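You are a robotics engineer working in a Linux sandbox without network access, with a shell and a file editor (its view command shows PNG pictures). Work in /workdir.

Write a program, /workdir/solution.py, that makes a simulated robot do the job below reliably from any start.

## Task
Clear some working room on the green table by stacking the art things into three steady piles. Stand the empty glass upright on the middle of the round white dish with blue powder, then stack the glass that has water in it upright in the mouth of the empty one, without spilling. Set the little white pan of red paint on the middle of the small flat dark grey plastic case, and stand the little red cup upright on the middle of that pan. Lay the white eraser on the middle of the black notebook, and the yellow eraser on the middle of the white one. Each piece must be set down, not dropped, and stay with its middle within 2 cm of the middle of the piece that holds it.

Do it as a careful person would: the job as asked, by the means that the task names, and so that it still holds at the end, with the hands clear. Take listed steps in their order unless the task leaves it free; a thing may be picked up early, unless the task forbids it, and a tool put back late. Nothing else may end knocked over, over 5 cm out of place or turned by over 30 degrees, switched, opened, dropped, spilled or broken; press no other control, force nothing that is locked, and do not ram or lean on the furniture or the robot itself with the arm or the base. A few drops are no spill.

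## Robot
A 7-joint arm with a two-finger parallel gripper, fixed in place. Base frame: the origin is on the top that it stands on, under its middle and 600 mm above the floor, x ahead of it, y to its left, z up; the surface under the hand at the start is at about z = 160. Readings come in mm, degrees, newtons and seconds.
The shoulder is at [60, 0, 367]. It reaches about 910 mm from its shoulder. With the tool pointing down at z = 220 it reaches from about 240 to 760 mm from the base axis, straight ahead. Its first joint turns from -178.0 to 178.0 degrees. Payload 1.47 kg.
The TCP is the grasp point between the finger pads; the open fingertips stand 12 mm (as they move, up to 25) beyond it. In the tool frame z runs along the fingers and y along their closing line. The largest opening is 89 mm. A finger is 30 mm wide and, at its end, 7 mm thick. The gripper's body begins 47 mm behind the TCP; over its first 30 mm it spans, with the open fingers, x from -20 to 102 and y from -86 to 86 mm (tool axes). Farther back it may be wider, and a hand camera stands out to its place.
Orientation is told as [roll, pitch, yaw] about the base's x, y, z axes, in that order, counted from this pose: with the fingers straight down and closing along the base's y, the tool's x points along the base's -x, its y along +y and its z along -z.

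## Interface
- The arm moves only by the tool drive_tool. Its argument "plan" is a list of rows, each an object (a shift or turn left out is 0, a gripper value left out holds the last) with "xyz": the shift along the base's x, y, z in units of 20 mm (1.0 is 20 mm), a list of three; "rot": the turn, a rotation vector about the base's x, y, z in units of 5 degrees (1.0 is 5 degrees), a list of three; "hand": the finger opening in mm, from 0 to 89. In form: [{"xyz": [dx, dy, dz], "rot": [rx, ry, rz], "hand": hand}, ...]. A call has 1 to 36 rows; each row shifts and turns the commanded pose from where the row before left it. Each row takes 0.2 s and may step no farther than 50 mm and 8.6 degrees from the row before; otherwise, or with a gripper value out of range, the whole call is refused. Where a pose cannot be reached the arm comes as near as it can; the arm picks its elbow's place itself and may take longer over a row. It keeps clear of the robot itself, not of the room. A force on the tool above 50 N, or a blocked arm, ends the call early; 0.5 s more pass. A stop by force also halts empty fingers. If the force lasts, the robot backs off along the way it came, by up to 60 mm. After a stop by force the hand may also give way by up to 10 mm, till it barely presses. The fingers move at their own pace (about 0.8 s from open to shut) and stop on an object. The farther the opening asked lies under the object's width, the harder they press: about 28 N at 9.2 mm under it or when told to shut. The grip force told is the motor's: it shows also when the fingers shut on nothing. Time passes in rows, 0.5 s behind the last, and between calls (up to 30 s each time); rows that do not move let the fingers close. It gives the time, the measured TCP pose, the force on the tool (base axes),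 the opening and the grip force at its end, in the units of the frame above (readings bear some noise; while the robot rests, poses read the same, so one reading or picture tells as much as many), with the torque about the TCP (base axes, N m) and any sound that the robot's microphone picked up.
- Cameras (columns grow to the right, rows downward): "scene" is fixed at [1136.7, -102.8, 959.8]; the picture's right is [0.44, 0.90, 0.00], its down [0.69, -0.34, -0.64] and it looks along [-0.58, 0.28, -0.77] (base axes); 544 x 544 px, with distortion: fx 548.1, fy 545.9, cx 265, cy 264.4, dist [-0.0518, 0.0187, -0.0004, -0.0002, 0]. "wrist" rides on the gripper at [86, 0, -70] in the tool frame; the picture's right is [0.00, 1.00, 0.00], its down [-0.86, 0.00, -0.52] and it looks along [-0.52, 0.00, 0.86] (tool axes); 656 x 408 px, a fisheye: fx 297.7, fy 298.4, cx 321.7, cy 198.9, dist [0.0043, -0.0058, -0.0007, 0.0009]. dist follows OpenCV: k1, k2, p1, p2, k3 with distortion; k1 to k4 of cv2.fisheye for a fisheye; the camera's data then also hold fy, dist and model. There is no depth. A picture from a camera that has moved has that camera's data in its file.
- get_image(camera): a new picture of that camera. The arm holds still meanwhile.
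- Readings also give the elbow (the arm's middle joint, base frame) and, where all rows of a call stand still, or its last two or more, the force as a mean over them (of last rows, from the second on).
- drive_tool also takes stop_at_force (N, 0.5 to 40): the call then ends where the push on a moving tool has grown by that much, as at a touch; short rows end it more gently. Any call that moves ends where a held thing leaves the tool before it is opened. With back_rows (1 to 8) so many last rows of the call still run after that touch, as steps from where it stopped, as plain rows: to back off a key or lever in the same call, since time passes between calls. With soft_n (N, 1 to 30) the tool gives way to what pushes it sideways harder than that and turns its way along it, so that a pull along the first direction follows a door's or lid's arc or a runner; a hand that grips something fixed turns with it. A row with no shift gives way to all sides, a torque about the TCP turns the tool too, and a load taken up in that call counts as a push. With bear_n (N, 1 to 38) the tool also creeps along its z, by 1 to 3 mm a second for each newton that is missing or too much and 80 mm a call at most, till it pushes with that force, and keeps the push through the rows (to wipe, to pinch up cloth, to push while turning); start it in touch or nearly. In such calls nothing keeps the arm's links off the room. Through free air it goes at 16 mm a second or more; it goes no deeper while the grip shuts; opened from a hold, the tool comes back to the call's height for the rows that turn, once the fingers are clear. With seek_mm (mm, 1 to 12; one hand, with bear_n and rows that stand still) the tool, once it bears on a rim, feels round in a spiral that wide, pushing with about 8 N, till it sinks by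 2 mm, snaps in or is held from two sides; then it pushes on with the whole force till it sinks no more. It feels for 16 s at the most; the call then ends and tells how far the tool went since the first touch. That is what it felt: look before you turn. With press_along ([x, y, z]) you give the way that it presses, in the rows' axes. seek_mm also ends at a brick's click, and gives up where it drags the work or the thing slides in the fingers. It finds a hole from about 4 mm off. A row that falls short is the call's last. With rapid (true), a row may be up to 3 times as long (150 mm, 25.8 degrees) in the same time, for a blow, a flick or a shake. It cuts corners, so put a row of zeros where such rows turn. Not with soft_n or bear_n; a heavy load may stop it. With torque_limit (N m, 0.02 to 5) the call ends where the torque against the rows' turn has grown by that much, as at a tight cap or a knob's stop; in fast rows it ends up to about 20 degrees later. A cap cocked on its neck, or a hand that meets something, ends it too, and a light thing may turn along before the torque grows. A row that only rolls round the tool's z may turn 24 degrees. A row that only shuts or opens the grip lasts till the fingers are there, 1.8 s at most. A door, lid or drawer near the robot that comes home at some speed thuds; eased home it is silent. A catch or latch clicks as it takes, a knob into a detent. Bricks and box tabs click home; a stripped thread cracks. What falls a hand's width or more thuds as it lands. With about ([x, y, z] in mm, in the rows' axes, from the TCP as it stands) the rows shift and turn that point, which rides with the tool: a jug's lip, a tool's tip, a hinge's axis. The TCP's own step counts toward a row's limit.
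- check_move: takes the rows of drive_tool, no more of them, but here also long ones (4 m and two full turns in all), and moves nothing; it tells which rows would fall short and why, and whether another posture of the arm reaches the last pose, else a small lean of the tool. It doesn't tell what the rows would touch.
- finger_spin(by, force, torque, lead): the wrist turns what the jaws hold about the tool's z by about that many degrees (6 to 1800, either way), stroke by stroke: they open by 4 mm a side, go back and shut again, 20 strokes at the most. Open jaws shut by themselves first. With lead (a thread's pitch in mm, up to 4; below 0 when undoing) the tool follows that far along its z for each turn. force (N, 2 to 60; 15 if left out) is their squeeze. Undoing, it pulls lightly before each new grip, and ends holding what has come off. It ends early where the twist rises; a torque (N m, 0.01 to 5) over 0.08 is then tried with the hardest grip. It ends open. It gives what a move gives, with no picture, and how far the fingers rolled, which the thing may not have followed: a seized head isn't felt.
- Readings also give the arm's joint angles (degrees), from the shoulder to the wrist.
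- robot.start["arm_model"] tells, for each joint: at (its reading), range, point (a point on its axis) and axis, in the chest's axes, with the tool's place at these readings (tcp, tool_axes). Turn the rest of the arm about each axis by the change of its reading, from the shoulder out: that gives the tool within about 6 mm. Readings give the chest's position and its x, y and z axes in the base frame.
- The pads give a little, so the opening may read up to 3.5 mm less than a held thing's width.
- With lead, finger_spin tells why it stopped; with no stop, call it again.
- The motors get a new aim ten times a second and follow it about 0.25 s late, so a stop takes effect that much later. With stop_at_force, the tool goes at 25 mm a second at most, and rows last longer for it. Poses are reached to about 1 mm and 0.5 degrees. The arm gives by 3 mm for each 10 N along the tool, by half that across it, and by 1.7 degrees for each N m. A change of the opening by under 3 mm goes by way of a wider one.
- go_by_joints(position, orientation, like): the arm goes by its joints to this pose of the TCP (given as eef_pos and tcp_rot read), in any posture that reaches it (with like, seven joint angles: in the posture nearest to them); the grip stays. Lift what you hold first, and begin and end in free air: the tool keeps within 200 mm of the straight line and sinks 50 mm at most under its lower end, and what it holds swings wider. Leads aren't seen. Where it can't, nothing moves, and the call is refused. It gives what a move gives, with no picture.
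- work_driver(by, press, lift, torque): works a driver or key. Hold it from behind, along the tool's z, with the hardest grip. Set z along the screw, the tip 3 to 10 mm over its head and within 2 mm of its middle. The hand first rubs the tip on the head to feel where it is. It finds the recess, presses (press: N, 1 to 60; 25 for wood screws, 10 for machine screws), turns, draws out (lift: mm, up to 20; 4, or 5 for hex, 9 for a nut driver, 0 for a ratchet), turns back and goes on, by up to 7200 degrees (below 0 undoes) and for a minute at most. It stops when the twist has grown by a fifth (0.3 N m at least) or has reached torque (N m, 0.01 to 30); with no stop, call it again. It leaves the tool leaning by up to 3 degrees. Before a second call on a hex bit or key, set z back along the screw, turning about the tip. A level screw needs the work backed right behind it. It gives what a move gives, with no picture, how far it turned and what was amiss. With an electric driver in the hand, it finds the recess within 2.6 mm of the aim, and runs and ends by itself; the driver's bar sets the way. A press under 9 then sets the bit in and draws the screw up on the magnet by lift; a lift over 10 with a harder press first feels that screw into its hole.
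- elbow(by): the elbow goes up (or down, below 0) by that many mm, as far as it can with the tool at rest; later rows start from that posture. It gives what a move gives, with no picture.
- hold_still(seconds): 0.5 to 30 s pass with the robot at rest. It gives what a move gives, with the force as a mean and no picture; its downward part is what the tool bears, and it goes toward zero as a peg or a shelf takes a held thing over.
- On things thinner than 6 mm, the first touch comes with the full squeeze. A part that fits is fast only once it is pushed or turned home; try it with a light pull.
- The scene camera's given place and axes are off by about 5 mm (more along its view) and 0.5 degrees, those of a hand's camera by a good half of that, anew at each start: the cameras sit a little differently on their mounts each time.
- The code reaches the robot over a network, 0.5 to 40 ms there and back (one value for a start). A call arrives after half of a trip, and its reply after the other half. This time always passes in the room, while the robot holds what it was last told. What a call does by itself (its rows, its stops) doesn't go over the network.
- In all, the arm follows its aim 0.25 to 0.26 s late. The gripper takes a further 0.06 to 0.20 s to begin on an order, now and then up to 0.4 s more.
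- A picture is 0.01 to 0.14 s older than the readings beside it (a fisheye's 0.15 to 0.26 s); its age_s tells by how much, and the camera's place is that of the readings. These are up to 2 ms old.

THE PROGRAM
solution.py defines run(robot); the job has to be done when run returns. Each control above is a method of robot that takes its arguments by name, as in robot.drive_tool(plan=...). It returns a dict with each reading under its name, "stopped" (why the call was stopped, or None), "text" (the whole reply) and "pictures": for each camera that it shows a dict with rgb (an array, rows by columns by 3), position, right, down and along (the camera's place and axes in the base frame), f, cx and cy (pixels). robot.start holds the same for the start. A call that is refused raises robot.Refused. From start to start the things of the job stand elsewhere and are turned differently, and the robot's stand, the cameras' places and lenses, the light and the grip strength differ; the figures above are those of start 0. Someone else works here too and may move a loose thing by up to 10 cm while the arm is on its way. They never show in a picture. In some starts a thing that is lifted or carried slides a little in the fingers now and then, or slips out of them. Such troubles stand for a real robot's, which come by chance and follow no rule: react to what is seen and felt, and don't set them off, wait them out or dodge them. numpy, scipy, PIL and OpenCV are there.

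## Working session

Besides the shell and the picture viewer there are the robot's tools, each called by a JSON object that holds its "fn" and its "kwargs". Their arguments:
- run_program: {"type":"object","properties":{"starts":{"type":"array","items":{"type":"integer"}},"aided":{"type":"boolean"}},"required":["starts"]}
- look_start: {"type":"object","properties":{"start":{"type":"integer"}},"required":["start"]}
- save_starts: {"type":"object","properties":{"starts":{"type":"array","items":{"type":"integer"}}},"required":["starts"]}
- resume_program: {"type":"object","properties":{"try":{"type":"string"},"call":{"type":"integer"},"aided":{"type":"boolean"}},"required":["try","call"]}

Start 0 reads:
time: 0.0
eef_pos: [391.2, 5.5, 514.3]
tcp_rot: [0.0, 0.0, -0.1]
force: [0.3, 0.3, 0.2]
torque: [0.01, 0.01, 0.03]
opening: 88.9
grip_force: 0.0
joint angles: [-78.3, -47.5, 42.9, 107.9, 31.9, 107.9, 144.7]
elbow: [55.7, 194.2, 592.4]
chest position: [-0.1, -0.1, 367.1]
chest axes: [[1.0, -0.0004, 0.0], [0.0004, 1.0, 0.0], [0.0, 0.0, 1.0]]
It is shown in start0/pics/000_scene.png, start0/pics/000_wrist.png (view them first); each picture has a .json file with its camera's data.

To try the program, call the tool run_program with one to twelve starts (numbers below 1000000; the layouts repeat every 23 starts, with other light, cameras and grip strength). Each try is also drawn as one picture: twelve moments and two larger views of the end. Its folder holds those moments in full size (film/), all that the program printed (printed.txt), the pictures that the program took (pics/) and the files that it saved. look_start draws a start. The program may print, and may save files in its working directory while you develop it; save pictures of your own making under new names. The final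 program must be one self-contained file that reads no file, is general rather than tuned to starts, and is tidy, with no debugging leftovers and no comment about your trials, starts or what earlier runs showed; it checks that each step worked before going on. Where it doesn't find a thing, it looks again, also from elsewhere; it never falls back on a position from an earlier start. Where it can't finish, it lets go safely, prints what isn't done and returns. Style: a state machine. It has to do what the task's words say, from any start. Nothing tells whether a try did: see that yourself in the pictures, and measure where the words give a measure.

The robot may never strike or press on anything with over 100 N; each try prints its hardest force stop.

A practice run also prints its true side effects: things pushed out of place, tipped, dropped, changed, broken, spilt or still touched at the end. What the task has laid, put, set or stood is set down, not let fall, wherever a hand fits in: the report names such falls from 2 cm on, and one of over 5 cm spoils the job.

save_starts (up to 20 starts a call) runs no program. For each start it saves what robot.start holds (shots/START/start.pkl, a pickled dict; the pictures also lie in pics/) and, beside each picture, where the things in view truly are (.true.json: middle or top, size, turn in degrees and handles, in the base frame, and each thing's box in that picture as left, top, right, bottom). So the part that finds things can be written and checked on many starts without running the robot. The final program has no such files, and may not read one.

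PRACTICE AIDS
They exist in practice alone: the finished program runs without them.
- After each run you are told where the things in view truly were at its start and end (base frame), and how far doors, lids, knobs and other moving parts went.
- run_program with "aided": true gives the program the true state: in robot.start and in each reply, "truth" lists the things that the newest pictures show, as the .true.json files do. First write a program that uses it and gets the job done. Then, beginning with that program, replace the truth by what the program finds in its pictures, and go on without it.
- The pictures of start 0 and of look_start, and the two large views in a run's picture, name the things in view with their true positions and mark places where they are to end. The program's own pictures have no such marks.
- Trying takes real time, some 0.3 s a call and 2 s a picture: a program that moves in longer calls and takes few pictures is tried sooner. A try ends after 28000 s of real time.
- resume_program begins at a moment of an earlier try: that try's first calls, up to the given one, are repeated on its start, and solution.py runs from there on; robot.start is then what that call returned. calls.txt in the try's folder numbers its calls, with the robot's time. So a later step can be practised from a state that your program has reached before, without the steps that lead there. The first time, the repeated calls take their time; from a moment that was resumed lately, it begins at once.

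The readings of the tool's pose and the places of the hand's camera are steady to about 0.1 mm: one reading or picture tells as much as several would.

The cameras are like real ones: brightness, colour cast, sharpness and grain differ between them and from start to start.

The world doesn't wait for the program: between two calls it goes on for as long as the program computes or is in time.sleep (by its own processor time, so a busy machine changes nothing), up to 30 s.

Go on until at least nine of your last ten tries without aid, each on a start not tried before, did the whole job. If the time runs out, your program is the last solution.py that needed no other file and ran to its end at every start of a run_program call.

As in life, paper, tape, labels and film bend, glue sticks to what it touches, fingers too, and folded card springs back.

```bash
cd /workdir; ls -laR . | head -50; cat start0/pics/*.json; nproc; free -g; python3 -c "import cv2, numpy, scipy, sys; print(cv2.__version__, numpy.__version__, scipy.__version__, sys.version)"; pip list 2>/dev/null
```

```text
.:
total 16
drwxr-xr-x  4 agent agent 4096 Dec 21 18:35 .
drwxr-xr-x 22 root  root  4096 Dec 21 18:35 ..
drwxr-xr-x  2 agent agent 4096 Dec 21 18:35 pics
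drwxr-xr-x  3 agent agent 4096 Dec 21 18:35 start0

./pics:
total 8
drwxr-xr-x 2 agent agent 4096 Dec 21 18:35 .
drwxr-xr-x 4 agent agent 4096 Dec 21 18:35 ..

./start0:
total 12
drwxr-xr-x 3 agent agent 4096 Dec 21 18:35 .
drwxr-xr-x 4 agent agent 4096 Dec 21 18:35 ..
drwxr-xr-x 2 agent agent 4096 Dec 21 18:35 pics

./start0/pics:
total 764
drwxr-xr-x 2 agent agent   4096 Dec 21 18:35 .
drwxr-xr-x 3 agent agent   4096 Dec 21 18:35 ..
-rw-r--r-- 1 agent agent    276 Jan  1  1970 000_scene.json
-rw-r--r-- 1 agent agent 402455 Jan  1  1970 000_scene.png
-rw-r--r-- 1 agent agent    266 Jan  1  1970 000_wrist.json
-rw-r--r-- 1 agent agent 356815 Jan  1  1970 000_wrist.png
{"position": [1136.7, -102.8, 959.8], "right": [0.4368, 0.8996, 0.0], "down": [0.6914, -0.3357, -0.6397], "along": [-0.5755, 0.2794, -0.7686], "f": 548.1, "cx": 265.0, "cy": 264.4, "fy": 545.9, "dist": [-0.0518, 0.0187, -0.0004, -0.0002, 0], "model": "radial", "age_s": 0.049}{"position": [304.4, 5.3, 584.2], "right": [0.002, 1.0, 0.0001], "down": [0.8562, -0.0017, 0.5166], "along": [0.5166, -0.001, -0.8562], "f": 297.7, "cx": 321.7, "cy": 198.9, "fy": 298.4, "dist": [0.0043, -0.0058, -0.0007, 0.0009], "model": "fisheye", "age_s": 0.193}2
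               total        used        free      shared  buff/cache   available
Mem:               3           0           3           0           0           3
Swap:              0           0           0
4.12.0 2.3.5 1.16.1 3.13.15 (main, Aug  5 2026, 12:25:43) [GCC 15.3.0]
```

View /workdir/start0/pics/000_scene.png

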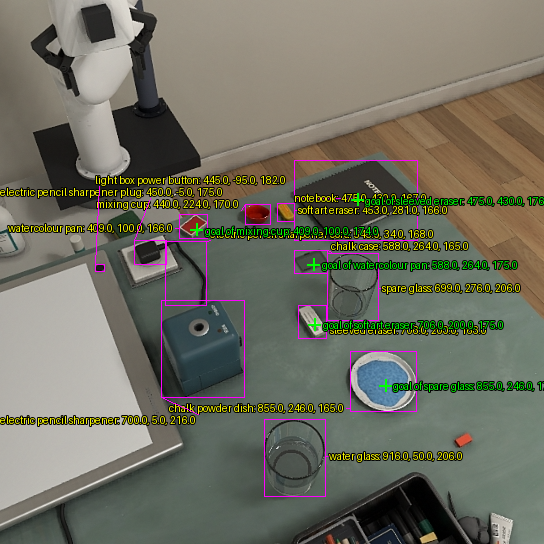

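View /workdir/start0/pics/000_wrist.png

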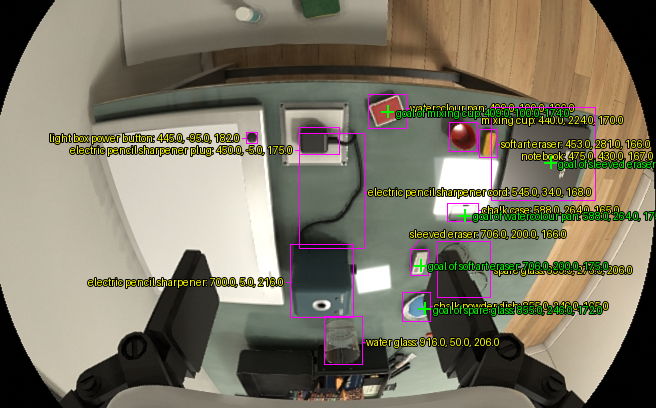

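{"fn": "save_starts", "kwargs": {"starts": [0,1,2,3,4,5,6,7,8,9,10,11,12,13,14,15,16,17,18,19]}}

```text
shots/0: start.pkl, pics/000_scene.true.json, pics/000_wrist.true.json
shots/1: start.pkl, pics/000_scene.true.json, pics/000_wrist.true.json
shots/2: start.pkl, pics/000_scene.true.json, pics/000_wrist.true.json
shots/3: start.pkl, pics/000_scene.true.json, pics/000_wrist.true.json
shots/4: start.pkl, pics/000_scene.true.json, pics/000_wrist.true.json
shots/5: start.pkl, pics/000_scene.true.json, pics/000_wrist.true.json
shots/6: start.pkl, pics/000_scene.true.json, pics/000_wrist.true.json
shots/7: start.pkl, pics/000_scene.true.json, pics/000_wrist.true.json
shots/8: start.pkl, pics/000_scene.true.json, pics/000_wrist.true.json
shots/9: start.pkl, pics/000_scene.true.json, pics/000_wrist.true.json
shots/10: start.pkl, pics/000_scene.true.json, pics/000_wrist.true.json
shots/11: start.pkl, pics/000_scene.true.json, pics/000_wrist.true.json
shots/12: start.pkl, pics/000_scene.true.json, pics/000_wrist.true.json
shots/13: start.pkl, pics/000_scene.true.json, pics/000_wrist.true.json
shots/14: start.pkl, pics/000_scene.true.json, pics/000_wrist.true.json
shots/15: start.pkl, pics/000_scene.true.json, pics/000_wrist.true.json
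shots/16: start.pkl, pics/000_scene.true.json, pics/000_wrist.true.json
shots/17: start.pkl, pics/000_scene.true.json, pics/000_wrist.true.json
shots/18: start.pkl, pics/000_scene.true.json, pics/000_wrist.true.json
shots/19: start.pkl, pics/000_scene.true.json, pics/000_wrist.true.json
```

```bash
cd /workdir; ls -R shots/0; cat shots/0/pics/000_scene.true.json; echo; python3 -c "
import pickle
s=pickle.load(open('shots/0/start.pkl','rb'))
for k,v in s.items():
    if k=='pictures':
        for c,p in v.items(): print(c,{a:(b if a!='rgb' else b.shape) for a,b in p.items()})
    else: print(k,v)
"
```

```text
shots/0:
pics
start.pkl

shots/0/pics:
000_scene.json
000_scene.png
000_scene.true.json
000_wrist.json
000_wrist.png
000_wrist.true.json
{"time_s": 0.0, "things": [{"name": "spare glass", "centre": [699.0, 276.0, 206.0], "size": [80.0, 78.0, 92.0], "yaw": -2.0, "tilt": 0, "foot_top_z": [160.0, 252.0], "box": [327, 253, 378, 320]}, {"name": "chalk powder dish", "centre": [855.0, 246.0, 165.0], "size": [100.0, 100.0, 9.0], "yaw": -170.0, "tilt": 0, "foot_top_z": [160.0, 169.0], "box": [350, 351, 416, 411]}, {"name": "water glass", "centre": [916.0, 50.0, 206.0], "size": [80.0, 78.0, 92.0], "yaw": -99.0, "tilt": 0, "foot_top_z": [160.0, 252.0], "box": [264, 419, 325, 496]}, {"name": "watercolour pan", "centre": [409.0, 100.0, 166.0], "size": [44.0, 32.0, 11.0], "yaw": -66.0, "tilt": 0, "foot_top_z": [160.0, 171.0], "box": [179, 214, 207, 238]}, {"name": "chalk case", "centre": [588.0, 264.0, 165.0], "size": [54.0, 33.0, 9.0], "yaw": -91.0, "tilt": 0, "foot_top_z": [160.0, 169.0], "box": [294, 250, 327, 273]}, {"name": "mixing cup", "centre": [440.0, 224.0, 170.0], "size": [50.0, 39.0, 21.0], "yaw": -125.0, "tilt": 0, "foot_top_z": [160.0, 181.0], "box": [245, 204, 270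, 224]}, {"name": "sleeved eraser", "centre": [706.0, 200.0, 166.0], "size": [60.0, 24.0, 12.0], "yaw": 180.0, "tilt": 0, "foot_top_z": [160.0, 172.0], "box": [298, 305, 326, 338]}, {"name": "notebook", "centre": [475.0, 430.0, 167.0], "size": [155.0, 210.0, 13.0], "yaw": 3.0, "tilt": 0, "foot_top_z": [160.0, 173.0], "box": [294, 160, 417, 240]}, {"name": "soft art eraser", "centre": [453.0, 281.0, 166.0], "size": [45.0, 22.0, 11.0], "yaw": 180.0, "tilt": 0, "foot_top_z": [160.0, 171.0], "box": [277, 203, 294, 221]}, {"name": "electric pencil sharpener plug", "centre": [450.0, -5.0, 175.0], "size": [36.0, 40.0, 43.0], "yaw": 180.0, "tilt": 0, "foot_top_z": [153.0, 196.0], "box": [134, 240, 166, 264]}, {"name": "light box power button", "centre": [445.0, -95.0, 182.0], "handles": [[445.0, -95.0, 184.0]], "moves": "slides", "axis": [0.0, 0.0, -1.0], "now": -0.0, "shut_open": [0.0, 2.0], "box": [95, 264, 104, 271]}, {"name": "electric pencil sharpener cord", "centre": [545.0, 34.0, 168.0], "corners": [[657.0, -30.0, 172.0], [657.0, -30.0, 172.0], [449.0, 55.0, 167.0], [450.0, 25.0, 186.0]], "top_z": 192.0, "box": [165, 241, 206, 305]}, {"name": "electric pencil sharpener", "centre": [700.0, 5.0, 216.0], "size": [84.0, 100.0, 112.0], "yaw": 180.0, "tilt": 0, "foot_top_z": [160.0, 272.0], "box": [161, 300, 244, 397]}]}
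stopped None
text time: 0.0
eef_pos: [391.2, 5.5, 514.3]
tcp_rot: [0.0, 0.0, -0.1]
force: [0.3, 0.3, 0.2]
torque: [0.01, 0.01, 0.03]
opening: 88.9
grip_force: 0.0
joint angles: [-78.3, -47.5, 42.9, 107.9, 31.9, 107.9, 144.7]
elbow: [55.7, 194.2, 592.4]
chest position: [-0.1, -0.1, 367.1]
chest axes: [[1.0, -0.0004, 0.0], [0.0004, 1.0, 0.0], [0.0, 0.0, 1.0]]
time 0.0
eef_pos [391.2, 5.5, 514.3]
tcp_rot [0.0, 0.0, -0.1]
force [0.3, 0.3, 0.2]
torque [0.01, 0.01, 0.03]
opening 88.9
grip_force 0.0
joint angles [-78.3, -47.5, 42.9, 107.9, 31.9, 107.9, 144.7]
elbow [55.7, 194.2, 592.4]
chest position [-0.1, -0.1, 367.1]
chest axes [[1.0, -0.0004, 0.0], [0.0004, 1.0, 0.0], [0.0, 0.0, 1.0]]
scene {'position': array([1136.7, -102.8,  959.8]), 'right': array([0.4368, 0.8996, 0.    ]), 'down': array([ 0.6914, -0.3357, -0.6397]), 'along': array([-0.5755,  0.2794, -0.7686]), 'f': 548.1, 'cx': 265.0, 'cy': 264.4, 'fy': 545.9, 'dist': array([-0.0518,  0.0187, -0.0004, -0.0002,  0.    ]), 'model': 'radial', 'age_s': 0.049, 'rgb': (544, 544, 3)}
wrist {'position': array([304.4,   5.3, 584.2]), 'right': array([2.e-03, 1.e+00, 1.e-04]), 'down': array([ 0.8562, -0.0017,  0.5166]), 'along': array([ 0.5166, -0.001 , -0.8562]), 'f': 297.7, 'cx': 321.7, 'cy': 198.9, 'fy': 298.4, 'dist': array([ 0.0043, -0.0058, -0.0007,  0.0009]), 'model': 'fisheye', 'age_s': 0.193, 'rgb': (408, 656, 3)}
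arm_model {'at': [-78.29, -47.55, 42.89, 107.86, 31.87, 107.91, 144.72], 'range': [[-175.0, 175.0], [-116.0, 118.0], [-175.0, 175.0], [-3.0, 181.0], [-175.0, 175.0], [-95.0, 178.0], [-175.0, 175.0]], 'point': [[60.0, 0.0, 0.0], [60.0, 0.0, 0.0], [16.1, 211.7, 197.8], [56.4, 193.5, 226.2], [329.3, 49.8, 394.1], [329.3, 49.8, 394.1], [391.2, 5.8, 297.1]], 'axis': [[0.0, 0.0, 1.0], [0.9792, 0.2029, 0.0], [-0.1497, 0.7225, 0.675], [0.6243, 0.5985, -0.5021], [0.7757, -0.5511, 0.3075], [0.5791, 0.8152, 0.0003], [0.0002, 0.0002, -1.0]], 'slides': [False, False, False, False, False, False, False], 'tcp': [391.3, 5.8, 147.3], 'tool_axes': [[-1.0, 0.002, -0.0002], [0.002, 1.0, 0.0002], [0.0002, 0.0002, -1.0]]}
```

{"fn": "save_starts", "kwargs": {"starts": [20,21,22,23,24,25,26,27,28,29,30,31,32,33,34,35,36,37,38,39]}}

```text
shots/20: start.pkl, pics/000_scene.true.json, pics/000_wrist.true.json
shots/21: start.pkl, pics/000_scene.true.json, pics/000_wrist.true.json
shots/22: start.pkl, pics/000_scene.true.json, pics/000_wrist.true.json
shots/23: start.pkl, pics/000_scene.true.json, pics/000_wrist.true.json
shots/24: start.pkl, pics/000_scene.true.json, pics/000_wrist.true.json
shots/25: start.pkl, pics/000_scene.true.json, pics/000_wrist.true.json
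shots/26: start.pkl, pics/000_scene.true.json, pics/000_wrist.true.json
shots/27: start.pkl, pics/000_scene.true.json, pics/000_wrist.true.json
shots/28: start.pkl, pics/000_scene.true.json, pics/000_wrist.true.json
shots/29: start.pkl, pics/000_scene.true.json, pics/000_wrist.true.json
shots/30: start.pkl, pics/000_scene.true.json, pics/000_wrist.true.json
shots/31: start.pkl, pics/000_scene.true.json, pics/000_wrist.true.json
shots/32: start.pkl, pics/000_scene.true.json, pics/000_wrist.true.json
shots/33: start.pkl, pics/000_scene.true.json, pics/000_wrist.true.json
shots/34: start.pkl, pics/000_scene.true.json, pics/000_wrist.true.json
shots/35: start.pkl, pics/000_scene.true.json, pics/000_wrist.true.json
shots/36: start.pkl, pics/000_scene.true.json, pics/000_wrist.true.json
shots/37: start.pkl, pics/000_scene.true.json, pics/000_wrist.true.json
shots/38: start.pkl, pics/000_scene.true.json, pics/000_wrist.true.json
shots/39: start.pkl, pics/000_scene.true.json, pics/000_wrist.true.json
```

```bash
cd /workdir; cat > dump.py <<'E'
import pickle, json, numpy as np
names=['spare glass','chalk powder dish','water glass','watercolour pan','chalk case','mixing cup','sleeved eraser','notebook','soft art eraser','electric pencil sharpener']
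for s in range(40):
    st=pickle.load(open(f'shots/{s}/start.pkl','rb'))
    T={}
    for c in ['scene','wrist']:
        for t in json.load(open(f'shots/{s}/pics/000_{c}.true.json'))['things']:
            T.setdefault(t['name'],t); T[t['name']].setdefault('cams','');T[t['name']]['cams']+=c[0]
    print('==',s,st['eef_pos'],st['tcp_rot'],st['pictures']['scene']['position'],st['pictures']['scene']['f'],st['pictures']['wrist']['f'],st['chest position'])
    if s<26:
      for n in names:
        t=T.get(n)
        print('   ',n, t and (t['centre'],t['size'],t['yaw'],t['cams']))
      print('    other',[n for n in T if n not in names])
E
python3 dump.py
```

```text
== 0 [391.2, 5.5, 514.3] [0.0, 0.0, -0.1] [1136.7 -102.8  959.8] 548.1 297.7 [-0.1, -0.1, 367.1]
    spare glass ([699.0, 276.0, 206.0], [80.0, 78.0, 92.0], -2.0, 'sw')
    chalk powder dish ([855.0, 246.0, 165.0], [100.0, 100.0, 9.0], -170.0, 'sw')
    water glass ([916.0, 50.0, 206.0], [80.0, 78.0, 92.0], -99.0, 'sw')
    watercolour pan ([409.0, 100.0, 166.0], [44.0, 32.0, 11.0], -66.0, 'sw')
    chalk case ([588.0, 264.0, 165.0], [54.0, 33.0, 9.0], -91.0, 'sw')
    mixing cup ([440.0, 224.0, 170.0], [50.0, 39.0, 21.0], -125.0, 'sw')
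    sleeved eraser ([706.0, 200.0, 166.0], [60.0, 24.0, 12.0], 180.0, 'sw')
    notebook ([475.0, 430.0, 167.0], [155.0, 210.0, 13.0], 3.0, 'sw')
    soft art eraser ([453.0, 281.0, 166.0], [45.0, 22.0, 11.0], 180.0, 'sw')
    electric pencil sharpener ([700.0, 5.0, 216.0], [84.0, 100.0, 112.0], 180.0, 'sw')
    other ['electric pencil sharpener plug', 'light box power button', 'electric pencil sharpener cord']
== 1 [423.8, 78.3, 482.0] [0.0, 0.0, -0.1] [1018.4  857.4  868.1] 597.2 297.7 [-0.0, -0.1, 366.9]
    spare glass ([880.0, 271.0, 206.0], [80.0, 78.0, 92.0], 162.0, 'sw')
    chalk powder dish ([740.0, 170.0, 165.0], [100.0, 100.0, 9.0], 180.0, 'sw')
    water glass ([908.0, 113.0, 206.0], [80.0, 78.0, 92.0], -135.0, 'sw')
    watercolour pan ([469.0, 100.0, 166.0], [44.0, 32.0, 11.0], -40.0, 'sw')
    chalk case ([646.0, 125.0, 165.0], [54.0, 33.0, 9.0], 15.0, 'sw')
    mixing cup ([499.0, 183.0, 170.0], [50.0, 39.0, 21.0], 107.0, 'sw')
    sleeved eraser ([666.0, 245.0, 166.0], [60.0, 24.0, 12.0], 180.0, 'sw')
    notebook ([461.0, 399.0, 167.0], [155.0, 210.0, 13.0], 65.0, 'sw')
    soft art eraser ([404.0, 54.0, 167.0], [45.0, 22.0, 11.0], 180.0, 'sw')
    electric pencil sharpener ([700.0, 5.0, 216.0], [84.0, 100.0, 112.0], 180.0, 'sw')
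    other ['electric pencil sharpener plug', 'electric pencil sharpener cord', 'light box power button', 'chalk case lid', 'shavings drawer']
== 2 [289.2, -293.2, 519.7] [0.0, 0.0, 0.0] [1043.3 -570.7 1006.8] 520.6 297.7 [-0.0, -0.0, 367.1]
    spare glass ([778.0, -297.0, 206.0], [80.0, 78.0, 92.0], 148.0, 'sw')
    chalk powder dish ([688.0, -392.0, 165.0], [100.0, 100.0, 9.0], -97.0, 'sw')
    water glass ([839.0, -426.0, 206.0], [80.0, 78.0, 92.0], 146.0, 'sw')
    watercolour pan ([443.0, -175.0, 166.0], [44.0, 32.0, 11.0], -179.0, 'sw')
    chalk case ([485.0, -269.0, 165.0], [54.0, 33.0, 9.0], 40.0, 'sw')
    mixing cup ([573.0, -219.0, 170.0], [50.0, 39.0, 21.0], 135.0, 'sw')
    sleeved eraser ([549.0, -291.0, 166.0], [60.0, 24.0, 12.0], 135.0, 'sw')
    notebook ([677.0, -6.0, 167.0], [155.0, 210.0, 13.0], 119.0, 'sw')
    soft art eraser ([533.0, -95.0, 166.0], [45.0, 22.0, 11.0], 135.0, 'sw')
    electric pencil sharpener ([534.0, -456.0, 216.0], [84.0, 100.0, 112.0], 135.0, 'sw')
    other ['electric pencil sharpener plug', 'light box power button', 'electric pencil sharpener cord', 'chalk case lid', 'light box', 'spray bottle trigger']
== 3 [353.5, -120.6, 475.6] [0.0, 0.0, -0.1] [1162.5  260.6  949.5] 546.3 297.7 [0.0, -0.1, 366.9]
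    spare glass ([806.0, 337.0, 206.0], [80.0, 78.0, 92.0], 32.0, 'sw')
    chalk powder dish ([728.0, 202.0, 165.0], [100.0, 100.0, 9.0], -115.0, 'sw')
    water glass ([853.0, 45.0, 206.0], [80.0, 78.0, 92.0], -147.0, 'sw')
    watercolour pan ([421.0, 175.0, 166.0], [44.0, 32.0, 11.0], -66.0, 'sw')
    chalk case ([580.0, 281.0, 165.0], [54.0, 33.0, 9.0], 105.0, 'sw')
    mixing cup ([446.0, 276.0, 170.0], [50.0, 39.0, 21.0], 56.0, 'sw')
    sleeved eraser ([574.0, 159.0, 166.0], [60.0, 24.0, 12.0], 180.0, 'sw')
    notebook ([494.0, 460.0, 167.0], [155.0, 210.0, 13.0], -28.0, 'sw')
    soft art eraser ([421.0, 109.0, 166.0], [45.0, 22.0, 11.0], 180.0, 'sw')
    electric pencil sharpener None
    other ['light box power button', 'spray bottle trigger', 'electric pencil sharpener plug', 'light box', 'glue cap', 'electric pencil sharpener cord']
== 4 [150.2, 369.0, 505.5] [0.0, 0.0, -0.1] [ 916.9 -180.2  981.7] 483.5 297.7 [-0.0, -0.2, 366.9]
    spare glass ([639.0, 261.0, 206.0], [80.0, 78.0, 92.0], 115.0, 'sw')
    chalk powder dish ([806.0, 322.0, 165.0], [100.0, 100.0, 9.0], -138.0, 'sw')
    water glass ([862.0, 69.0, 206.0], [80.0, 78.0, 92.0], -173.0, 'sw')
    watercolour pan ([392.0, 294.0, 166.0], [44.0, 32.0, 11.0], -94.0, 'sw')
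    chalk case ([534.0, 313.0, 165.0], [54.0, 33.0, 9.0], -128.0, 'sw')
    mixing cup ([458.0, 209.0, 170.0], [50.0, 39.0, 21.0], -179.0, 'sw')
    sleeved eraser ([619.0, 159.0, 166.0], [60.0, 24.0, 12.0], 180.0, 'sw')
    notebook ([471.0, 519.0, 167.0], [155.0, 210.0, 13.0], 52.0, 'sw')
    soft art eraser ([400.0, 144.0, 166.0], [45.0, 22.0, 11.0], 180.0, 'sw')
    electric pencil sharpener None
    other []
== 5 [384.5, 236.3, 500.9] [0.0, 0.0, 0.0] [1219.3  540.4  890.1] 485.3 297.7 [0.0, 0.0, 366.9]
    spare glass ([680.0, 360.0, 206.0], [80.0, 78.0, 92.0], -180.0, 'sw')
    chalk powder dish ([818.0, 243.0, 165.0], [100.0, 100.0, 9.0], -40.0, 'sw')
    water glass ([931.0, 12.0, 206.0], [80.0, 78.0, 92.0], -114.0, 'sw')
    watercolour pan ([393.0, 167.0, 166.0], [44.0, 32.0, 11.0], -29.0, 'sw')
    chalk case ([638.0, 273.0, 165.0], [54.0, 33.0, 9.0], 121.0, 'sw')
    mixing cup ([538.0, 300.0, 170.0], [50.0, 39.0, 21.0], 101.0, 'sw')
    sleeved eraser ([640.0, 149.0, 166.0], [60.0, 24.0, 12.0], -180.0, 'sw')
    notebook ([460.0, 463.0, 167.0], [155.0, 210.0, 13.0], 113.0, 'sw')
    soft art eraser ([388.0, 250.0, 166.0], [45.0, 22.0, 11.0], -180.0, 'sw')
    electric pencil sharpener None
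    other ['electric pencil sharpener plug', 'electric pencil sharpener cord', 'chalk case lid', 'light box power button']
== 6 [398.7, -138.5, 536.7] [0.0, 0.0, 0.0] [1154.8  475.   976.4] 464.9 297.7 [-0.1, -0.0, 366.9]
    spare glass ([655.0, 319.0, 206.0], [80.0, 78.0, 92.0], 12.0, 'sw')
    chalk powder dish ([844.0, 355.0, 165.0], [100.0, 100.0, 9.0], -160.0, 'sw')
    water glass ([894.0, 15.0, 206.0], [80.0, 78.0, 92.0], 58.0, 'sw')
    watercolour pan ([391.0, 293.0, 166.0], [44.0, 32.0, 11.0], -139.0, 'sw')
    chalk case ([564.0, 285.0, 165.0], [54.0, 33.0, 9.0], 126.0, 'sw')
    mixing cup ([471.0, 185.0, 170.0], [50.0, 39.0, 21.0], -97.0, 'sw')
    sleeved eraser ([589.0, 224.0, 166.0], [60.0, 24.0, 12.0], 180.0, 'sw')
    notebook ([514.0, 526.0, 167.0], [155.0, 210.0, 13.0], -99.0, 'sw')
    soft art eraser ([459.0, 318.0, 166.0], [45.0, 22.0, 11.0], 180.0, 'sw')
    electric pencil sharpener None
    other ['light box power button', 'electric pencil sharpener plug', 'spray bottle trigger', 'light box']
== 7 [304.0, 100.7, 458.5] [0.0, 0.0, 0.0] [ 689.4  785.7 1085.5] 525.2 297.7 [-0.1, 0.0, 367.1]
    spare glass ([680.0, 310.0, 206.0], [80.0, 78.0, 92.0], 180.0, 'sw')
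    chalk powder dish ([740.0, 170.0, 165.0], [100.0, 100.0, 9.0], 180.0, 'sw')
    water glass ([907.0, 110.0, 206.0], [80.0, 78.0, 92.0], 172.0, 'sw')
    watercolour pan ([391.0, 75.0, 166.0], [44.0, 32.0, 11.0], -165.0, 'sw')
    chalk case ([568.0, 272.0, 165.0], [54.0, 33.0, 9.0], 138.0, 'sw')
    mixing cup ([497.0, 309.0, 170.0], [50.0, 39.0, 21.0], -79.0, 'sw')
    sleeved eraser ([530.0, 184.0, 166.0], [60.0, 24.0, 12.0], 180.0, 'sw')
    notebook ([692.0, 451.0, 167.0], [155.0, 210.0, 13.0], -88.0, 'sw')
    soft art eraser ([538.0, 114.0, 166.0], [45.0, 22.0, 11.0], 180.0, 'sw')
    electric pencil sharpener None
    other ['electric pencil sharpener plug', 'light box power button', 'electric pencil sharpener cord', 'chalk case lid', 'glue cap', 'spray bottle trigger']
== 8 [466.7, 259.5, 499.1] [0.0, 0.0, -0.1] [790.  888.7 923.6] 449.3 297.7 [0.0, -0.1, 367.1]
    spare glass ([680.0, 360.0, 206.0], [80.0, 78.0, 92.0], 180.0, 'sw')
    chalk powder dish ([799.0, 253.0, 165.0], [100.0, 100.0, 9.0], -73.0, 'sw')
    water glass ([944.0, 46.0, 206.0], [80.0, 78.0, 92.0], -80.0, 'sw')
    watercolour pan ([465.0, 262.0, 166.0], [44.0, 32.0, 11.0], 99.0, 'sw')
    chalk case ([598.0, 345.0, 165.0], [54.0, 33.0, 9.0], 51.0, 'sw')
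    mixing cup ([519.0, 179.0, 170.0], [50.0, 39.0, 21.0], -114.0, 'sw')
    sleeved eraser ([652.0, 175.0, 166.0], [60.0, 24.0, 12.0], 180.0, 'sw')
    notebook ([487.0, 495.0, 167.0], [155.0, 210.0, 13.0], -102.0, 'sw')
    soft art eraser ([649.0, 238.0, 166.0], [45.0, 22.0, 11.0], 180.0, 'sw')
    electric pencil sharpener ([700.0, 55.0, 216.0], [84.0, 100.0, 112.0], 180.0, 'sw')
    other ['chalk case lid', 'electric pencil sharpener plug', 'electric pencil sharpener cord', 'shavings drawer', 'light box power button']
== 9 [403.5, -54.3, 477.0] [0.0, 0.0, 0.0] [1113.1  811.   869. ] 536.3 297.7 [0.1, 0.1, 367.2]
    spare glass ([711.0, 324.0, 206.0], [80.0, 78.0, 92.0], -53.0, 'sw')
    chalk powder dish ([845.0, 325.0, 165.0], [100.0, 100.0, 9.0], 81.0, 'sw')
    water glass ([931.0, 136.0, 206.0], [80.0, 78.0, 92.0], -179.0, 'sw')
    watercolour pan ([443.0, 187.0, 166.0], [44.0, 32.0, 11.0], 121.0, 'sw')
    chalk case ([591.0, 324.0, 165.0], [54.0, 33.0, 9.0], 159.0, 'sw')
    mixing cup ([390.0, 120.0, 170.0], [50.0, 39.0, 21.0], 82.0, 'sw')
    sleeved eraser ([671.0, 212.0, 166.0], [60.0, 24.0, 12.0], 180.0, 'sw')
    notebook ([446.0, 503.0, 167.0], [155.0, 210.0, 13.0], -177.0, 'sw')
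    soft art eraser ([393.0, 247.0, 166.0], [45.0, 22.0, 11.0], 180.0, 'sw')
    electric pencil sharpener ([700.0, 55.0, 216.0], [84.0, 100.0, 112.0], 180.0, 'sw')
    other ['light box power button', 'electric pencil sharpener plug', 'electric pencil sharpener cord', 'spray bottle trigger', 'light box', 'glue cap']
== 10 [461.2, -69.3, 457.1] [0.0, 0.0, 0.0] [ 68.9 686.6 843. ] 554.3 297.7 [0.1, -0.1, 366.9]
    spare glass ([680.0, 360.0, 206.0], [80.0, 78.0, 92.0], 180.0, 'sw')
    chalk powder dish ([815.0, 266.0, 165.0], [100.0, 100.0, 9.0], -65.0, 'sw')
    water glass ([889.0, -90.0, 206.0], [80.0, 78.0, 92.0], 124.0, 'sw')
    watercolour pan ([420.0, 281.0, 166.0], [44.0, 32.0, 11.0], 155.0, 'sw')
    chalk case ([533.0, 155.0, 165.0], [54.0, 33.0, 9.0], 42.0, 'sw')
    mixing cup ([624.0, 266.0, 170.0], [50.0, 39.0, 21.0], -148.0, 'sw')
    sleeved eraser ([685.0, 180.0, 166.0], [60.0, 24.0, 12.0], 180.0, 'sw')
    notebook ([495.0, 440.0, 167.0], [155.0, 210.0, 13.0], -90.0, 'sw')
    soft art eraser ([442.0, 331.0, 166.0], [45.0, 22.0, 11.0], 180.0, 'sw')
    electric pencil sharpener ([700.0, 55.0, 216.0], [84.0, 100.0, 112.0], 180.0, 'sw')
    other ['light box power button', 'electric pencil sharpener plug', 'electric pencil sharpener cord', 'light box', 'chalk case lid', 'shavings drawer']
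== 11 [425.4, -67.0, 486.8] [0.0, 0.0, 0.0] [ 844.  -237.  1002.1] 495.2 297.7 [-0.1, 0.1, 366.9]
    spare glass ([829.0, 336.0, 206.0], [80.0, 78.0, 92.0], 179.0, 'sw')
    chalk powder dish ([672.0, 310.0, 165.0], [100.0, 100.0, 9.0], 175.0, 'sw')
    water glass ([873.0, 139.0, 206.0], [80.0, 78.0, 92.0], -155.0, 'sw')
    watercolour pan ([386.0, 237.0, 166.0], [44.0, 32.0, 11.0], -108.0, 'sw')
    chalk case ([561.0, 296.0, 165.0], [54.0, 33.0, 9.0], 0.0, 'sw')
    mixing cup ([404.0, 128.0, 170.0], [50.0, 39.0, 21.0], -154.0, 'sw')
    sleeved eraser ([539.0, 199.0, 166.0], [60.0, 24.0, 12.0], 180.0, 'sw')
    notebook ([495.0, 440.0, 167.0], [155.0, 210.0, 13.0], -90.0, 'sw')
    soft art eraser ([640.0, 157.0, 166.0], [45.0, 22.0, 11.0], 180.0, 'sw')
    electric pencil sharpener ([700.0, 55.0, 216.0], [84.0, 100.0, 112.0], 180.0, 'sw')
    other ['light box power button', 'electric pencil sharpener plug', 'electric pencil sharpener cord', 'light box', 'spray bottle trigger', 'glue cap']
== 12 [390.9, 24.6, 526.5] [0.0, 0.0, 0.0] [ 838.1  431.3 1008. ] 575.5 297.7 [0.1, 0.1, 367.2]
    spare glass ([851.0, -397.0, 206.0], [80.0, 78.0, 92.0], 46.0, 'sw')
    chalk powder dish ([742.0, -308.0, 165.0], [100.0, 100.0, 9.0], -58.0, 'sw')
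    water glass ([708.0, -531.0, 206.0], [80.0, 78.0, 92.0], -81.0, 'sw')
    watercolour pan ([583.0, -275.0, 166.0], [44.0, 32.0, 11.0], 172.0, 'sw')
    chalk case ([594.0, -170.0, 165.0], [54.0, 33.0, 9.0], 135.0, 'sw')
    mixing cup ([610.0, -371.0, 170.0], [50.0, 39.0, 21.0], -118.0, 'sw')
    sleeved eraser ([642.0, -238.0, 166.0], [60.0, 24.0, 12.0], 135.0, 'sw')
    notebook ([687.0, 13.0, 167.0], [155.0, 210.0, 13.0], -179.0, 'sw')
    soft art eraser ([399.0, -190.0, 166.0], [45.0, 22.0, 11.0], 135.0, 'sw')
    electric pencil sharpener None
    other []
== 13 [442.3, 244.5, 497.0] [0.0, 0.0, 0.0] [1294.5  127.5  914.4] 498.2 297.7 [-0.0, 0.1, 367.2]
    spare glass ([695.0, 353.0, 206.0], [80.0, 78.0, 92.0], 16.0, 'sw')
    chalk powder dish ([839.0, 232.0, 165.0], [100.0, 100.0, 9.0], -68.0, 'sw')
    water glass ([936.0, -85.0, 206.0], [80.0, 78.0, 92.0], 135.0, 'sw')
    watercolour pan ([399.0, 122.0, 166.0], [44.0, 32.0, 11.0], -86.0, 'sw')
    chalk case ([543.0, 317.0, 165.0], [54.0, 33.0, 9.0], -40.0, 'sw')
    mixing cup ([727.0, 253.0, 170.0], [50.0, 39.0, 21.0], -178.0, 'sw')
    sleeved eraser ([624.0, 176.0, 166.0], [60.0, 24.0, 12.0], -180.0, 'sw')
    notebook ([517.0, 488.0, 167.0], [155.0, 210.0, 13.0], -87.0, 'sw')
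    soft art eraser ([430.0, 228.0, 166.0], [45.0, 22.0, 11.0], -180.0, 'sw')
    electric pencil sharpener ([700.0, 55.0, 216.0], [84.0, 100.0, 112.0], -180.0, 'sw')
    other ['chalk case lid', 'electric pencil sharpener plug', 'electric pencil sharpener cord', 'light box power button', 'shavings drawer']
== 14 [429.5, -88.8, 454.8] [0.0, 0.0, 0.0] [1204.9  -11.   831. ] 512.7 297.7 [0.2, -0.1, 366.9]
    spare glass ([584.0, 286.0, 206.0], [80.0, 78.0, 92.0], 175.0, 'sw')
    chalk powder dish ([879.0, 236.0, 165.0], [100.0, 100.0, 9.0], 23.0, 'sw')
    water glass ([720.0, 237.0, 206.0], [80.0, 78.0, 92.0], 84.0, 'sw')
    watercolour pan ([446.0, 203.0, 166.0], [44.0, 32.0, 11.0], -151.0, 'sw')
    chalk case ([556.0, 158.0, 165.0], [54.0, 33.0, 9.0], -7.0, 'sw')
    mixing cup ([482.0, 331.0, 170.0], [50.0, 39.0, 21.0], 157.0, 'sw')
    sleeved eraser ([677.0, 153.0, 166.0], [60.0, 24.0, 12.0], 180.0, 'sw')
    notebook ([506.0, 498.0, 167.0], [155.0, 210.0, 13.0], 76.0, 'sw')
    soft art eraser ([388.0, 287.0, 166.0], [45.0, 22.0, 11.0], 180.0, 'sw')
    electric pencil sharpener ([700.0, 55.0, 216.0], [84.0, 100.0, 112.0], 180.0, 'sw')
    other ['light box power button', 'electric pencil sharpener plug', 'light box', 'electric pencil sharpener cord', 'spray bottle trigger', 'chalk case lid']
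== 15 [381.8, 301.7, 530.9] [0.0, 0.0, 0.0] [1301.5 -112.1  861.8] 522.2 297.7 [0.1, 0.0, 367.2]
    spare glass ([784.0, 344.0, 206.0], [80.0, 78.0, 92.0], -15.0, 'sw')
    chalk powder dish ([740.0, 220.0, 165.0], [100.0, 100.0, 9.0], -180.0, 'sw')
    water glass ([951.0, -80.0, 206.0], [80.0, 78.0, 92.0], -137.0, 'sw')
    watercolour pan ([463.0, 290.0, 166.0], [44.0, 32.0, 11.0], -165.0, 'sw')
    chalk case ([566.0, 287.0, 165.0], [54.0, 33.0, 9.0], -54.0, 'sw')
    mixing cup ([402.0, 132.0, 170.0], [50.0, 39.0, 21.0], -61.0, 'sw')
    sleeved eraser ([587.0, 212.0, 166.0], [60.0, 24.0, 12.0], -180.0, 'sw')
    notebook ([495.0, 472.0, 167.0], [155.0, 210.0, 13.0], 37.0, 'sw')
    soft art eraser ([405.0, 243.0, 166.0], [45.0, 22.0, 11.0], 180.0, 'sw')
    electric pencil sharpener None
    other ['chalk case lid', 'electric pencil sharpener plug']
== 16 [323.9, 330.4, 558.2] [0.0, 0.0, 0.0] [ 237.8  786.5 1021.4] 552.8 297.7 [-0.1, -0.0, 367.0]
    spare glass ([861.0, 337.0, 206.0], [80.0, 78.0, 92.0], -128.0, 'sw')
    chalk powder dish ([714.0, 255.0, 165.0], [100.0, 100.0, 9.0], 2.0, 'sw')
    water glass ([909.0, 202.0, 206.0], [80.0, 78.0, 92.0], -89.0, 'sw')
    watercolour pan ([444.0, 174.0, 166.0], [44.0, 32.0, 11.0], 140.0, 'sw')
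    chalk case ([603.0, 268.0, 165.0], [54.0, 33.0, 9.0], 51.0, 'sw')
    mixing cup ([519.0, 225.0, 170.0], [50.0, 39.0, 21.0], 19.0, 'sw')
    sleeved eraser ([564.0, 151.0, 166.0], [60.0, 24.0, 12.0], 180.0, 'sw')
    notebook ([515.0, 429.0, 167.0], [155.0, 210.0, 13.0], -4.0, 'sw')
    soft art eraser ([471.0, 292.0, 166.0], [45.0, 22.0, 11.0], 180.0, 'sw')
    electric pencil sharpener None
    other []
== 17 [454.4, -211.5, 476.8] [0.0, 0.0, 0.0] [308.  832.1 924.1] 480.5 297.7 [-0.1, -0.0, 367.1]
    spare glass ([680.0, 310.0, 206.0], [80.0, 78.0, 92.0], 180.0, 'sw')
    chalk powder dish ([833.0, 279.0, 165.0], [100.0, 100.0, 9.0], 19.0, 'sw')
    water glass ([941.0, -142.0, 206.0], [80.0, 78.0, 92.0], -164.0, 'sw')
    watercolour pan ([406.0, 164.0, 166.0], [44.0, 32.0, 11.0], 25.0, 'sw')
    chalk case ([537.0, 215.0, 165.0], [54.0, 33.0, 9.0], 177.0, 'sw')
    mixing cup ([558.0, 153.0, 170.0], [50.0, 39.0, 21.0], 35.0, 'sw')
    sleeved eraser ([641.0, 231.0, 166.0], [60.0, 24.0, 12.0], 180.0, 'sw')
    notebook ([521.0, 421.0, 167.0], [155.0, 210.0, 13.0], -8.0, 'sw')
    soft art eraser ([386.0, 390.0, 166.0], [45.0, 22.0, 11.0], 180.0, 'sw')
    electric pencil sharpener ([700.0, 5.0, 216.0], [84.0, 100.0, 112.0], 180.0, 'sw')
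    other ['light box power button', 'light box', 'electric pencil sharpener plug', 'spray bottle trigger', 'electric pencil sharpener cord', 'shavings drawer']
== 18 [177.6, 356.6, 542.0] [0.0, 0.0, 0.0] [ 79.4 815.2 865.7] 505.7 297.7 [-0.2, -0.3, 367.0]
    spare glass ([726.0, 288.0, 206.0], [80.0, 78.0, 92.0], 104.0, 'sw')
    chalk powder dish ([860.0, 310.0, 165.0], [100.0, 100.0, 9.0], -79.0, 'sw')
    water glass ([922.0, -25.0, 206.0], [80.0, 78.0, 92.0], -173.0, 'sw')
    watercolour pan ([499.0, 293.0, 166.0], [44.0, 32.0, 11.0], -28.0, 'sw')
    chalk case ([671.0, 197.0, 165.0], [54.0, 33.0, 9.0], 154.0, 'sw')
    mixing cup ([487.0, 220.0, 170.0], [50.0, 39.0, 21.0], 23.0, 'sw')
    sleeved eraser ([586.0, 181.0, 166.0], [60.0, 24.0, 12.0], 180.0, 'sw')
    notebook ([460.0, 469.0, 167.0], [155.0, 210.0, 13.0], 143.0, 'sw')
    soft art eraser ([420.0, 146.0, 166.0], [45.0, 22.0, 11.0], 180.0, 'sw')
    electric pencil sharpener None
    other []
== 19 [308.8, 224.7, 494.9] [0.0, 0.0, 0.0] [ -3.3 641.2 883.7] 514.8 297.7 [0.1, 0.1, 366.9]
    spare glass ([713.0, 346.0, 206.0], [80.0, 78.0, 92.0], -24.0, 'sw')
    chalk powder dish ([811.0, 214.0, 165.0], [100.0, 100.0, 9.0], 73.0, 'sw')
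    water glass ([906.0, 49.0, 206.0], [80.0, 78.0, 92.0], -82.0, 'sw')
    watercolour pan ([417.0, 133.0, 166.0], [44.0, 32.0, 11.0], -161.0, 'sw')
    chalk case ([579.0, 276.0, 165.0], [54.0, 33.0, 9.0], -136.0, 'sw')
    mixing cup ([508.0, 287.0, 170.0], [50.0, 39.0, 21.0], 66.0, 'sw')
    sleeved eraser ([619.0, 149.0, 166.0], [60.0, 24.0, 12.0], 180.0, 'sw')
    notebook ([472.0, 452.0, 167.0], [155.0, 210.0, 13.0], -92.0, 'sw')
    soft art eraser ([597.0, 338.0, 166.0], [45.0, 22.0, 11.0], 180.0, 'sw')
    electric pencil sharpener None
    other ['electric pencil sharpener plug', 'chalk case lid', 'electric pencil sharpener cord', 'light box power button']
== 20 [415.2, -136.3, 539.6] [0.0, 0.0, 0.0] [-63.4 700.4 871. ] 501.3 297.7 [0.1, -0.1, 367.0]
    spare glass ([680.0, 360.0, 206.0], [80.0, 78.0, 92.0], 180.0, 'sw')
    chalk powder dish ([819.0, 274.0, 165.0], [100.0, 100.0, 9.0], -123.0, 'sw')
    water glass ([913.0, -42.0, 206.0], [80.0, 78.0, 92.0], 111.0, 'sw')
    watercolour pan ([607.0, 268.0, 166.0], [44.0, 32.0, 11.0], -150.0, 'sw')
    chalk case ([540.0, 300.0, 165.0], [54.0, 33.0, 9.0], 180.0, 'sw')
    mixing cup ([530.0, 173.0, 170.0], [50.0, 39.0, 21.0], -21.0, 'sw')
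    sleeved eraser ([754.0, 149.0, 166.0], [60.0, 24.0, 12.0], 180.0, 'sw')
    notebook ([555.0, 528.0, 167.0], [155.0, 210.0, 13.0], 179.0, 'sw')
    soft art eraser ([388.0, 121.0, 166.0], [45.0, 22.0, 11.0], 180.0, 'sw')
    electric pencil sharpener None
    other ['light box power button', 'electric pencil sharpener plug', 'light box', 'spray bottle trigger']
== 21 [436.0, -92.4, 530.9] [0.0, 0.0, 0.0] [-25.4 649.7 827.3] 508.8 297.7 [-0.0, -0.0, 367.0]
    spare glass ([680.0, 310.0, 206.0], [80.0, 78.0, 92.0], -180.0, 'sw')
    chalk powder dish ([817.0, 272.0, 165.0], [100.0, 100.0, 9.0], 115.0, 'sw')
    water glass ([809.0, 79.0, 206.0], [80.0, 78.0, 92.0], -3.0, 'sw')
    watercolour pan ([456.0, 261.0, 166.0], [44.0, 32.0, 11.0], 20.0, 'sw')
    chalk case ([595.0, 266.0, 165.0], [54.0, 33.0, 9.0], 146.0, 'sw')
    mixing cup ([570.0, 124.0, 170.0], [50.0, 39.0, 21.0], -146.0, 'sw')
    sleeved eraser ([604.0, 207.0, 166.0], [60.0, 24.0, 12.0], -180.0, 'sw')
    notebook ([598.0, 492.0, 167.0], [155.0, 210.0, 13.0], 95.0, 'sw')
    soft art eraser ([520.0, 279.0, 166.0], [45.0, 22.0, 11.0], -180.0, 'sw')
    electric pencil sharpener ([700.0, 5.0, 216.0], [84.0, 100.0, 112.0], -180.0, 'sw')
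    other ['light box power button', 'electric pencil sharpener plug', 'electric pencil sharpener cord', 'light box']
== 22 [311.7, 411.3, 499.6] [0.0, 0.0, 0.0] [1151.5  565.4  877.1] 496.7 297.7 [-0.0, 0.1, 366.9]
    spare glass ([753.0, 292.0, 206.0], [80.0, 78.0, 92.0], -21.0, 'sw')
    chalk powder dish ([881.0, 187.0, 165.0], [100.0, 100.0, 9.0], 11.0, 'sw')
    water glass ([846.0, 23.0, 206.0], [80.0, 78.0, 92.0], 153.0, 'sw')
    watercolour pan ([489.0, 241.0, 166.0], [44.0, 32.0, 11.0], 178.0, 'sw')
    chalk case ([566.0, 252.0, 165.0], [54.0, 33.0, 9.0], 107.0, 'sw')
    mixing cup ([397.0, 174.0, 170.0], [50.0, 39.0, 21.0], 139.0, 'sw')
    sleeved eraser ([638.0, 192.0, 166.0], [60.0, 24.0, 12.0], 180.0, 'sw')
    notebook ([519.0, 460.0, 167.0], [155.0, 210.0, 13.0], 9.0, 'sw')
    soft art eraser ([530.0, 109.0, 166.0], [45.0, 22.0, 11.0], 180.0, 'sw')
    electric pencil sharpener None
    other ['chalk case lid']
== 23 [399.9, 232.7, 559.6] [0.0, 0.0, 0.0] [ 652.6  809.4 1074.4] 529.1 297.7 [0.1, -0.1, 366.9]
    spare glass ([699.0, 276.0, 206.0], [80.0, 78.0, 92.0], -2.0, 'sw')
    chalk powder dish ([855.0, 246.0, 165.0], [100.0, 100.0, 9.0], -170.0, 'sw')
    water glass ([916.0, 50.0, 206.0], [80.0, 78.0, 92.0], -99.0, 'sw')
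    watercolour pan ([409.0, 100.0, 166.0], [44.0, 32.0, 11.0], -66.0, 'sw')
    chalk case ([588.0, 264.0, 165.0], [54.0, 33.0, 9.0], -91.0, 'sw')
    mixing cup ([440.0, 224.0, 170.0], [50.0, 39.0, 21.0], -125.0, 'sw')
    sleeved eraser ([706.0, 200.0, 166.0], [60.0, 24.0, 12.0], 180.0, 'sw')
    notebook ([475.0, 430.0, 167.0], [155.0, 210.0, 13.0], 3.0, 'sw')
    soft art eraser ([453.0, 281.0, 166.0], [45.0, 22.0, 11.0], 180.0, 'sw')
    electric pencil sharpener None
    other ['chalk case lid', 'electric pencil sharpener plug']
== 24 [391.2, -10.7, 488.8] [0.0, 0.0, -0.1] [1336.   -10.3  786.4] 660.5 297.7 [0.0, -0.1, 367.0]
    spare glass ([880.0, 271.0, 206.0], [80.0, 78.0, 92.0], 162.0, 'sw')
    chalk powder dish ([740.0, 170.0, 165.0], [100.0, 100.0, 9.0], 180.0, 'sw')
    water glass ([908.0, 113.0, 206.0], [80.0, 78.0, 92.0], -135.0, 'sw')
    watercolour pan ([469.0, 100.0, 166.0], [44.0, 32.0, 11.0], -40.0, 'sw')
    chalk case ([646.0, 125.0, 165.0], [54.0, 33.0, 9.0], 15.0, 'sw')
    mixing cup ([499.0, 183.0, 170.0], [50.0, 39.0, 21.0], 107.0, 'sw')
    sleeved eraser ([666.0, 245.0, 166.0], [60.0, 24.0, 12.0], 180.0, 'sw')
    notebook ([461.0, 399.0, 167.0], [155.0, 210.0, 13.0], 65.0, 'sw')
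    soft art eraser ([404.0, 54.0, 167.0], [45.0, 22.0, 11.0], 180.0, 'sw')
    electric pencil sharpener ([700.0, 5.0, 216.0], [84.0, 100.0, 112.0], 180.0, 'sw')
    other ['electric pencil sharpener plug', 'light box power button', 'electric pencil sharpener cord', 'chalk case lid', 'spray bottle trigger', 'shavings drawer']
== 25 [158.6, -365.9, 457.4] [0.0, 0.0, 0.0] [ 599.6 -816.9 1006.4] 437.3 297.7 [-0.1, 0.0, 367.1]
    spare glass ([778.0, -297.0, 206.0], [80.0, 78.0, 92.0], 148.0, 'sw')
    chalk powder dish ([688.0, -392.0, 165.0], [100.0, 100.0, 9.0], -97.0, 'sw')
    water glass ([839.0, -426.0, 206.0], [80.0, 78.0, 92.0], 146.0, 'sw')
    watercolour pan ([443.0, -175.0, 166.0], [44.0, 32.0, 11.0], -179.0, 'sw')
    chalk case ([485.0, -269.0, 165.0], [54.0, 33.0, 9.0], 40.0, 'sw')
    mixing cup ([573.0, -219.0, 170.0], [50.0, 39.0, 21.0], 135.0, 'sw')
    sleeved eraser ([549.0, -291.0, 166.0], [60.0, 24.0, 12.0], 135.0, 'sw')
    notebook ([677.0, -6.0, 167.0], [155.0, 210.0, 13.0], 119.0, 'sw')
    soft art eraser ([533.0, -95.0, 166.0], [45.0, 22.0, 11.0], 135.0, 'sw')
    electric pencil sharpener None
    other ['light box power button', 'spray bottle trigger', 'electric pencil sharpener plug', 'light box', 'glue cap', 'electric pencil sharpener cord', 'glue stick']
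== 26 [232.4, 428.3, 517.6] [0.0, 0.0, -0.1] [496.5 917.1 956.1] 504.7 297.7 [-0.0, 0.0, 367.0]
== 27 [324.0, 275.2, 473.1] [0.0, 0.0, 0.0] [1146.3  562.6  938. ] 503.6 297.7 [0.1, 0.0, 366.9]
== 28 [411.8, -151.4, 542.5] [0.0, 0.0, 0.0] [  89.9  549.4 1031.8] 505.3 297.7 [0.1, -0.0, 366.9]
== 29 [429.8, -158.0, 532.0] [0.0, 0.0, 0.0] [ 260.2  746.5 1016.1] 482.8 297.7 [-0.0, -0.1, 366.9]
== 30 [409.9, 36.4, 556.2] [0.0, -0.1, -0.1] [ -4.3 814.  858.5] 457.9 297.7 [-0.1, 0.1, 367.0]
== 31 [324.2, 403.9, 496.2] [0.0, 0.0, 0.0] [991.6 796.3 917.3] 444.5 297.7 [0.0, 0.1, 366.9]
== 32 [479.5, -85.0, 474.4] [0.0, 0.0, 0.0] [1064.6  641.  1011.4] 532.9 297.7 [0.1, -0.0, 366.9]
== 33 [317.2, 337.1, 532.5] [0.0, 0.0, 0.0] [1091.4  -53.1 1026.9] 455.4 297.7 [0.1, 0.0, 367.1]
== 34 [375.9, 141.3, 460.9] [0.0, 0.0, 0.0] [984.3 839.5 862.3] 607.5 297.7 [-0.0, -0.1, 366.9]
== 35 [445.4, -125.6, 451.7] [0.0, 0.0, 0.0] [ 922.2 -783.4  930.2] 582.5 297.7 [-0.3, 0.1, 367.0]
== 36 [299.1, 442.3, 498.7] [0.0, 0.0, 0.0] [1133.7  526.7  997.1] 406.1 297.7 [0.0, 0.0, 366.9]
== 37 [301.7, 107.4, 461.0] [0.0, 0.0, 0.0] [846.4 958.5 888. ] 583.4 297.7 [0.2, -0.0, 367.0]
== 38 [385.5, -101.7, 515.6] [0.0, 0.0, 0.0] [-98.6 651.9 803.4] 449.0 297.7 [-0.1, 0.1, 367.1]
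== 39 [308.3, 357.3, 548.1] [0.0, 0.0, 0.0] [313.7 878.5 978.4] 506.9 297.7 [0.0, -0.0, 366.9]
```

```bash
cd /workdir; mkdir -p v; cat > mont.py <<'E'
import pickle, numpy as np, cv2, sys
def mont(ims,cols):
    h,w=ims[0].shape[:2]
    while len(ims)%cols: ims.append(np.zeros_like(ims[0]))
    return np.vstack([np.hstack(ims[i:i+cols]) for i in range(0,len(ims),cols)])
if __name__=='__main__':
  for cam,cols,n in [('scene',3,6),('wrist',3,9)]:
    for k in range(0,24,n):
        ims=[]
        for s in range(k,k+n):
            im=pickle.load(open(f'shots/{s}/start.pkl','rb'))['pictures'][cam]['rgb'][:,:,::-1].copy()
            cv2.putText(im,str(s),(5,25),0,0.8,(0,255,255),2); ims.append(im)
        cv2.imwrite(f'v/{cam}_{k}.png',mont(ims,cols))
E
python3 mont.py; python3 -c "
import pickle,cv2
p=pickle.load(open('shots/0/start.pkl','rb'))['pictures']
cv2.imwrite('v/s0.png',cv2.resize(p['scene']['rgb'][130:544,130:544,::-1],None,fx=3,fy=3,interpolation=cv2.INTER_CUBIC))
"
```

```text
(no output)
```

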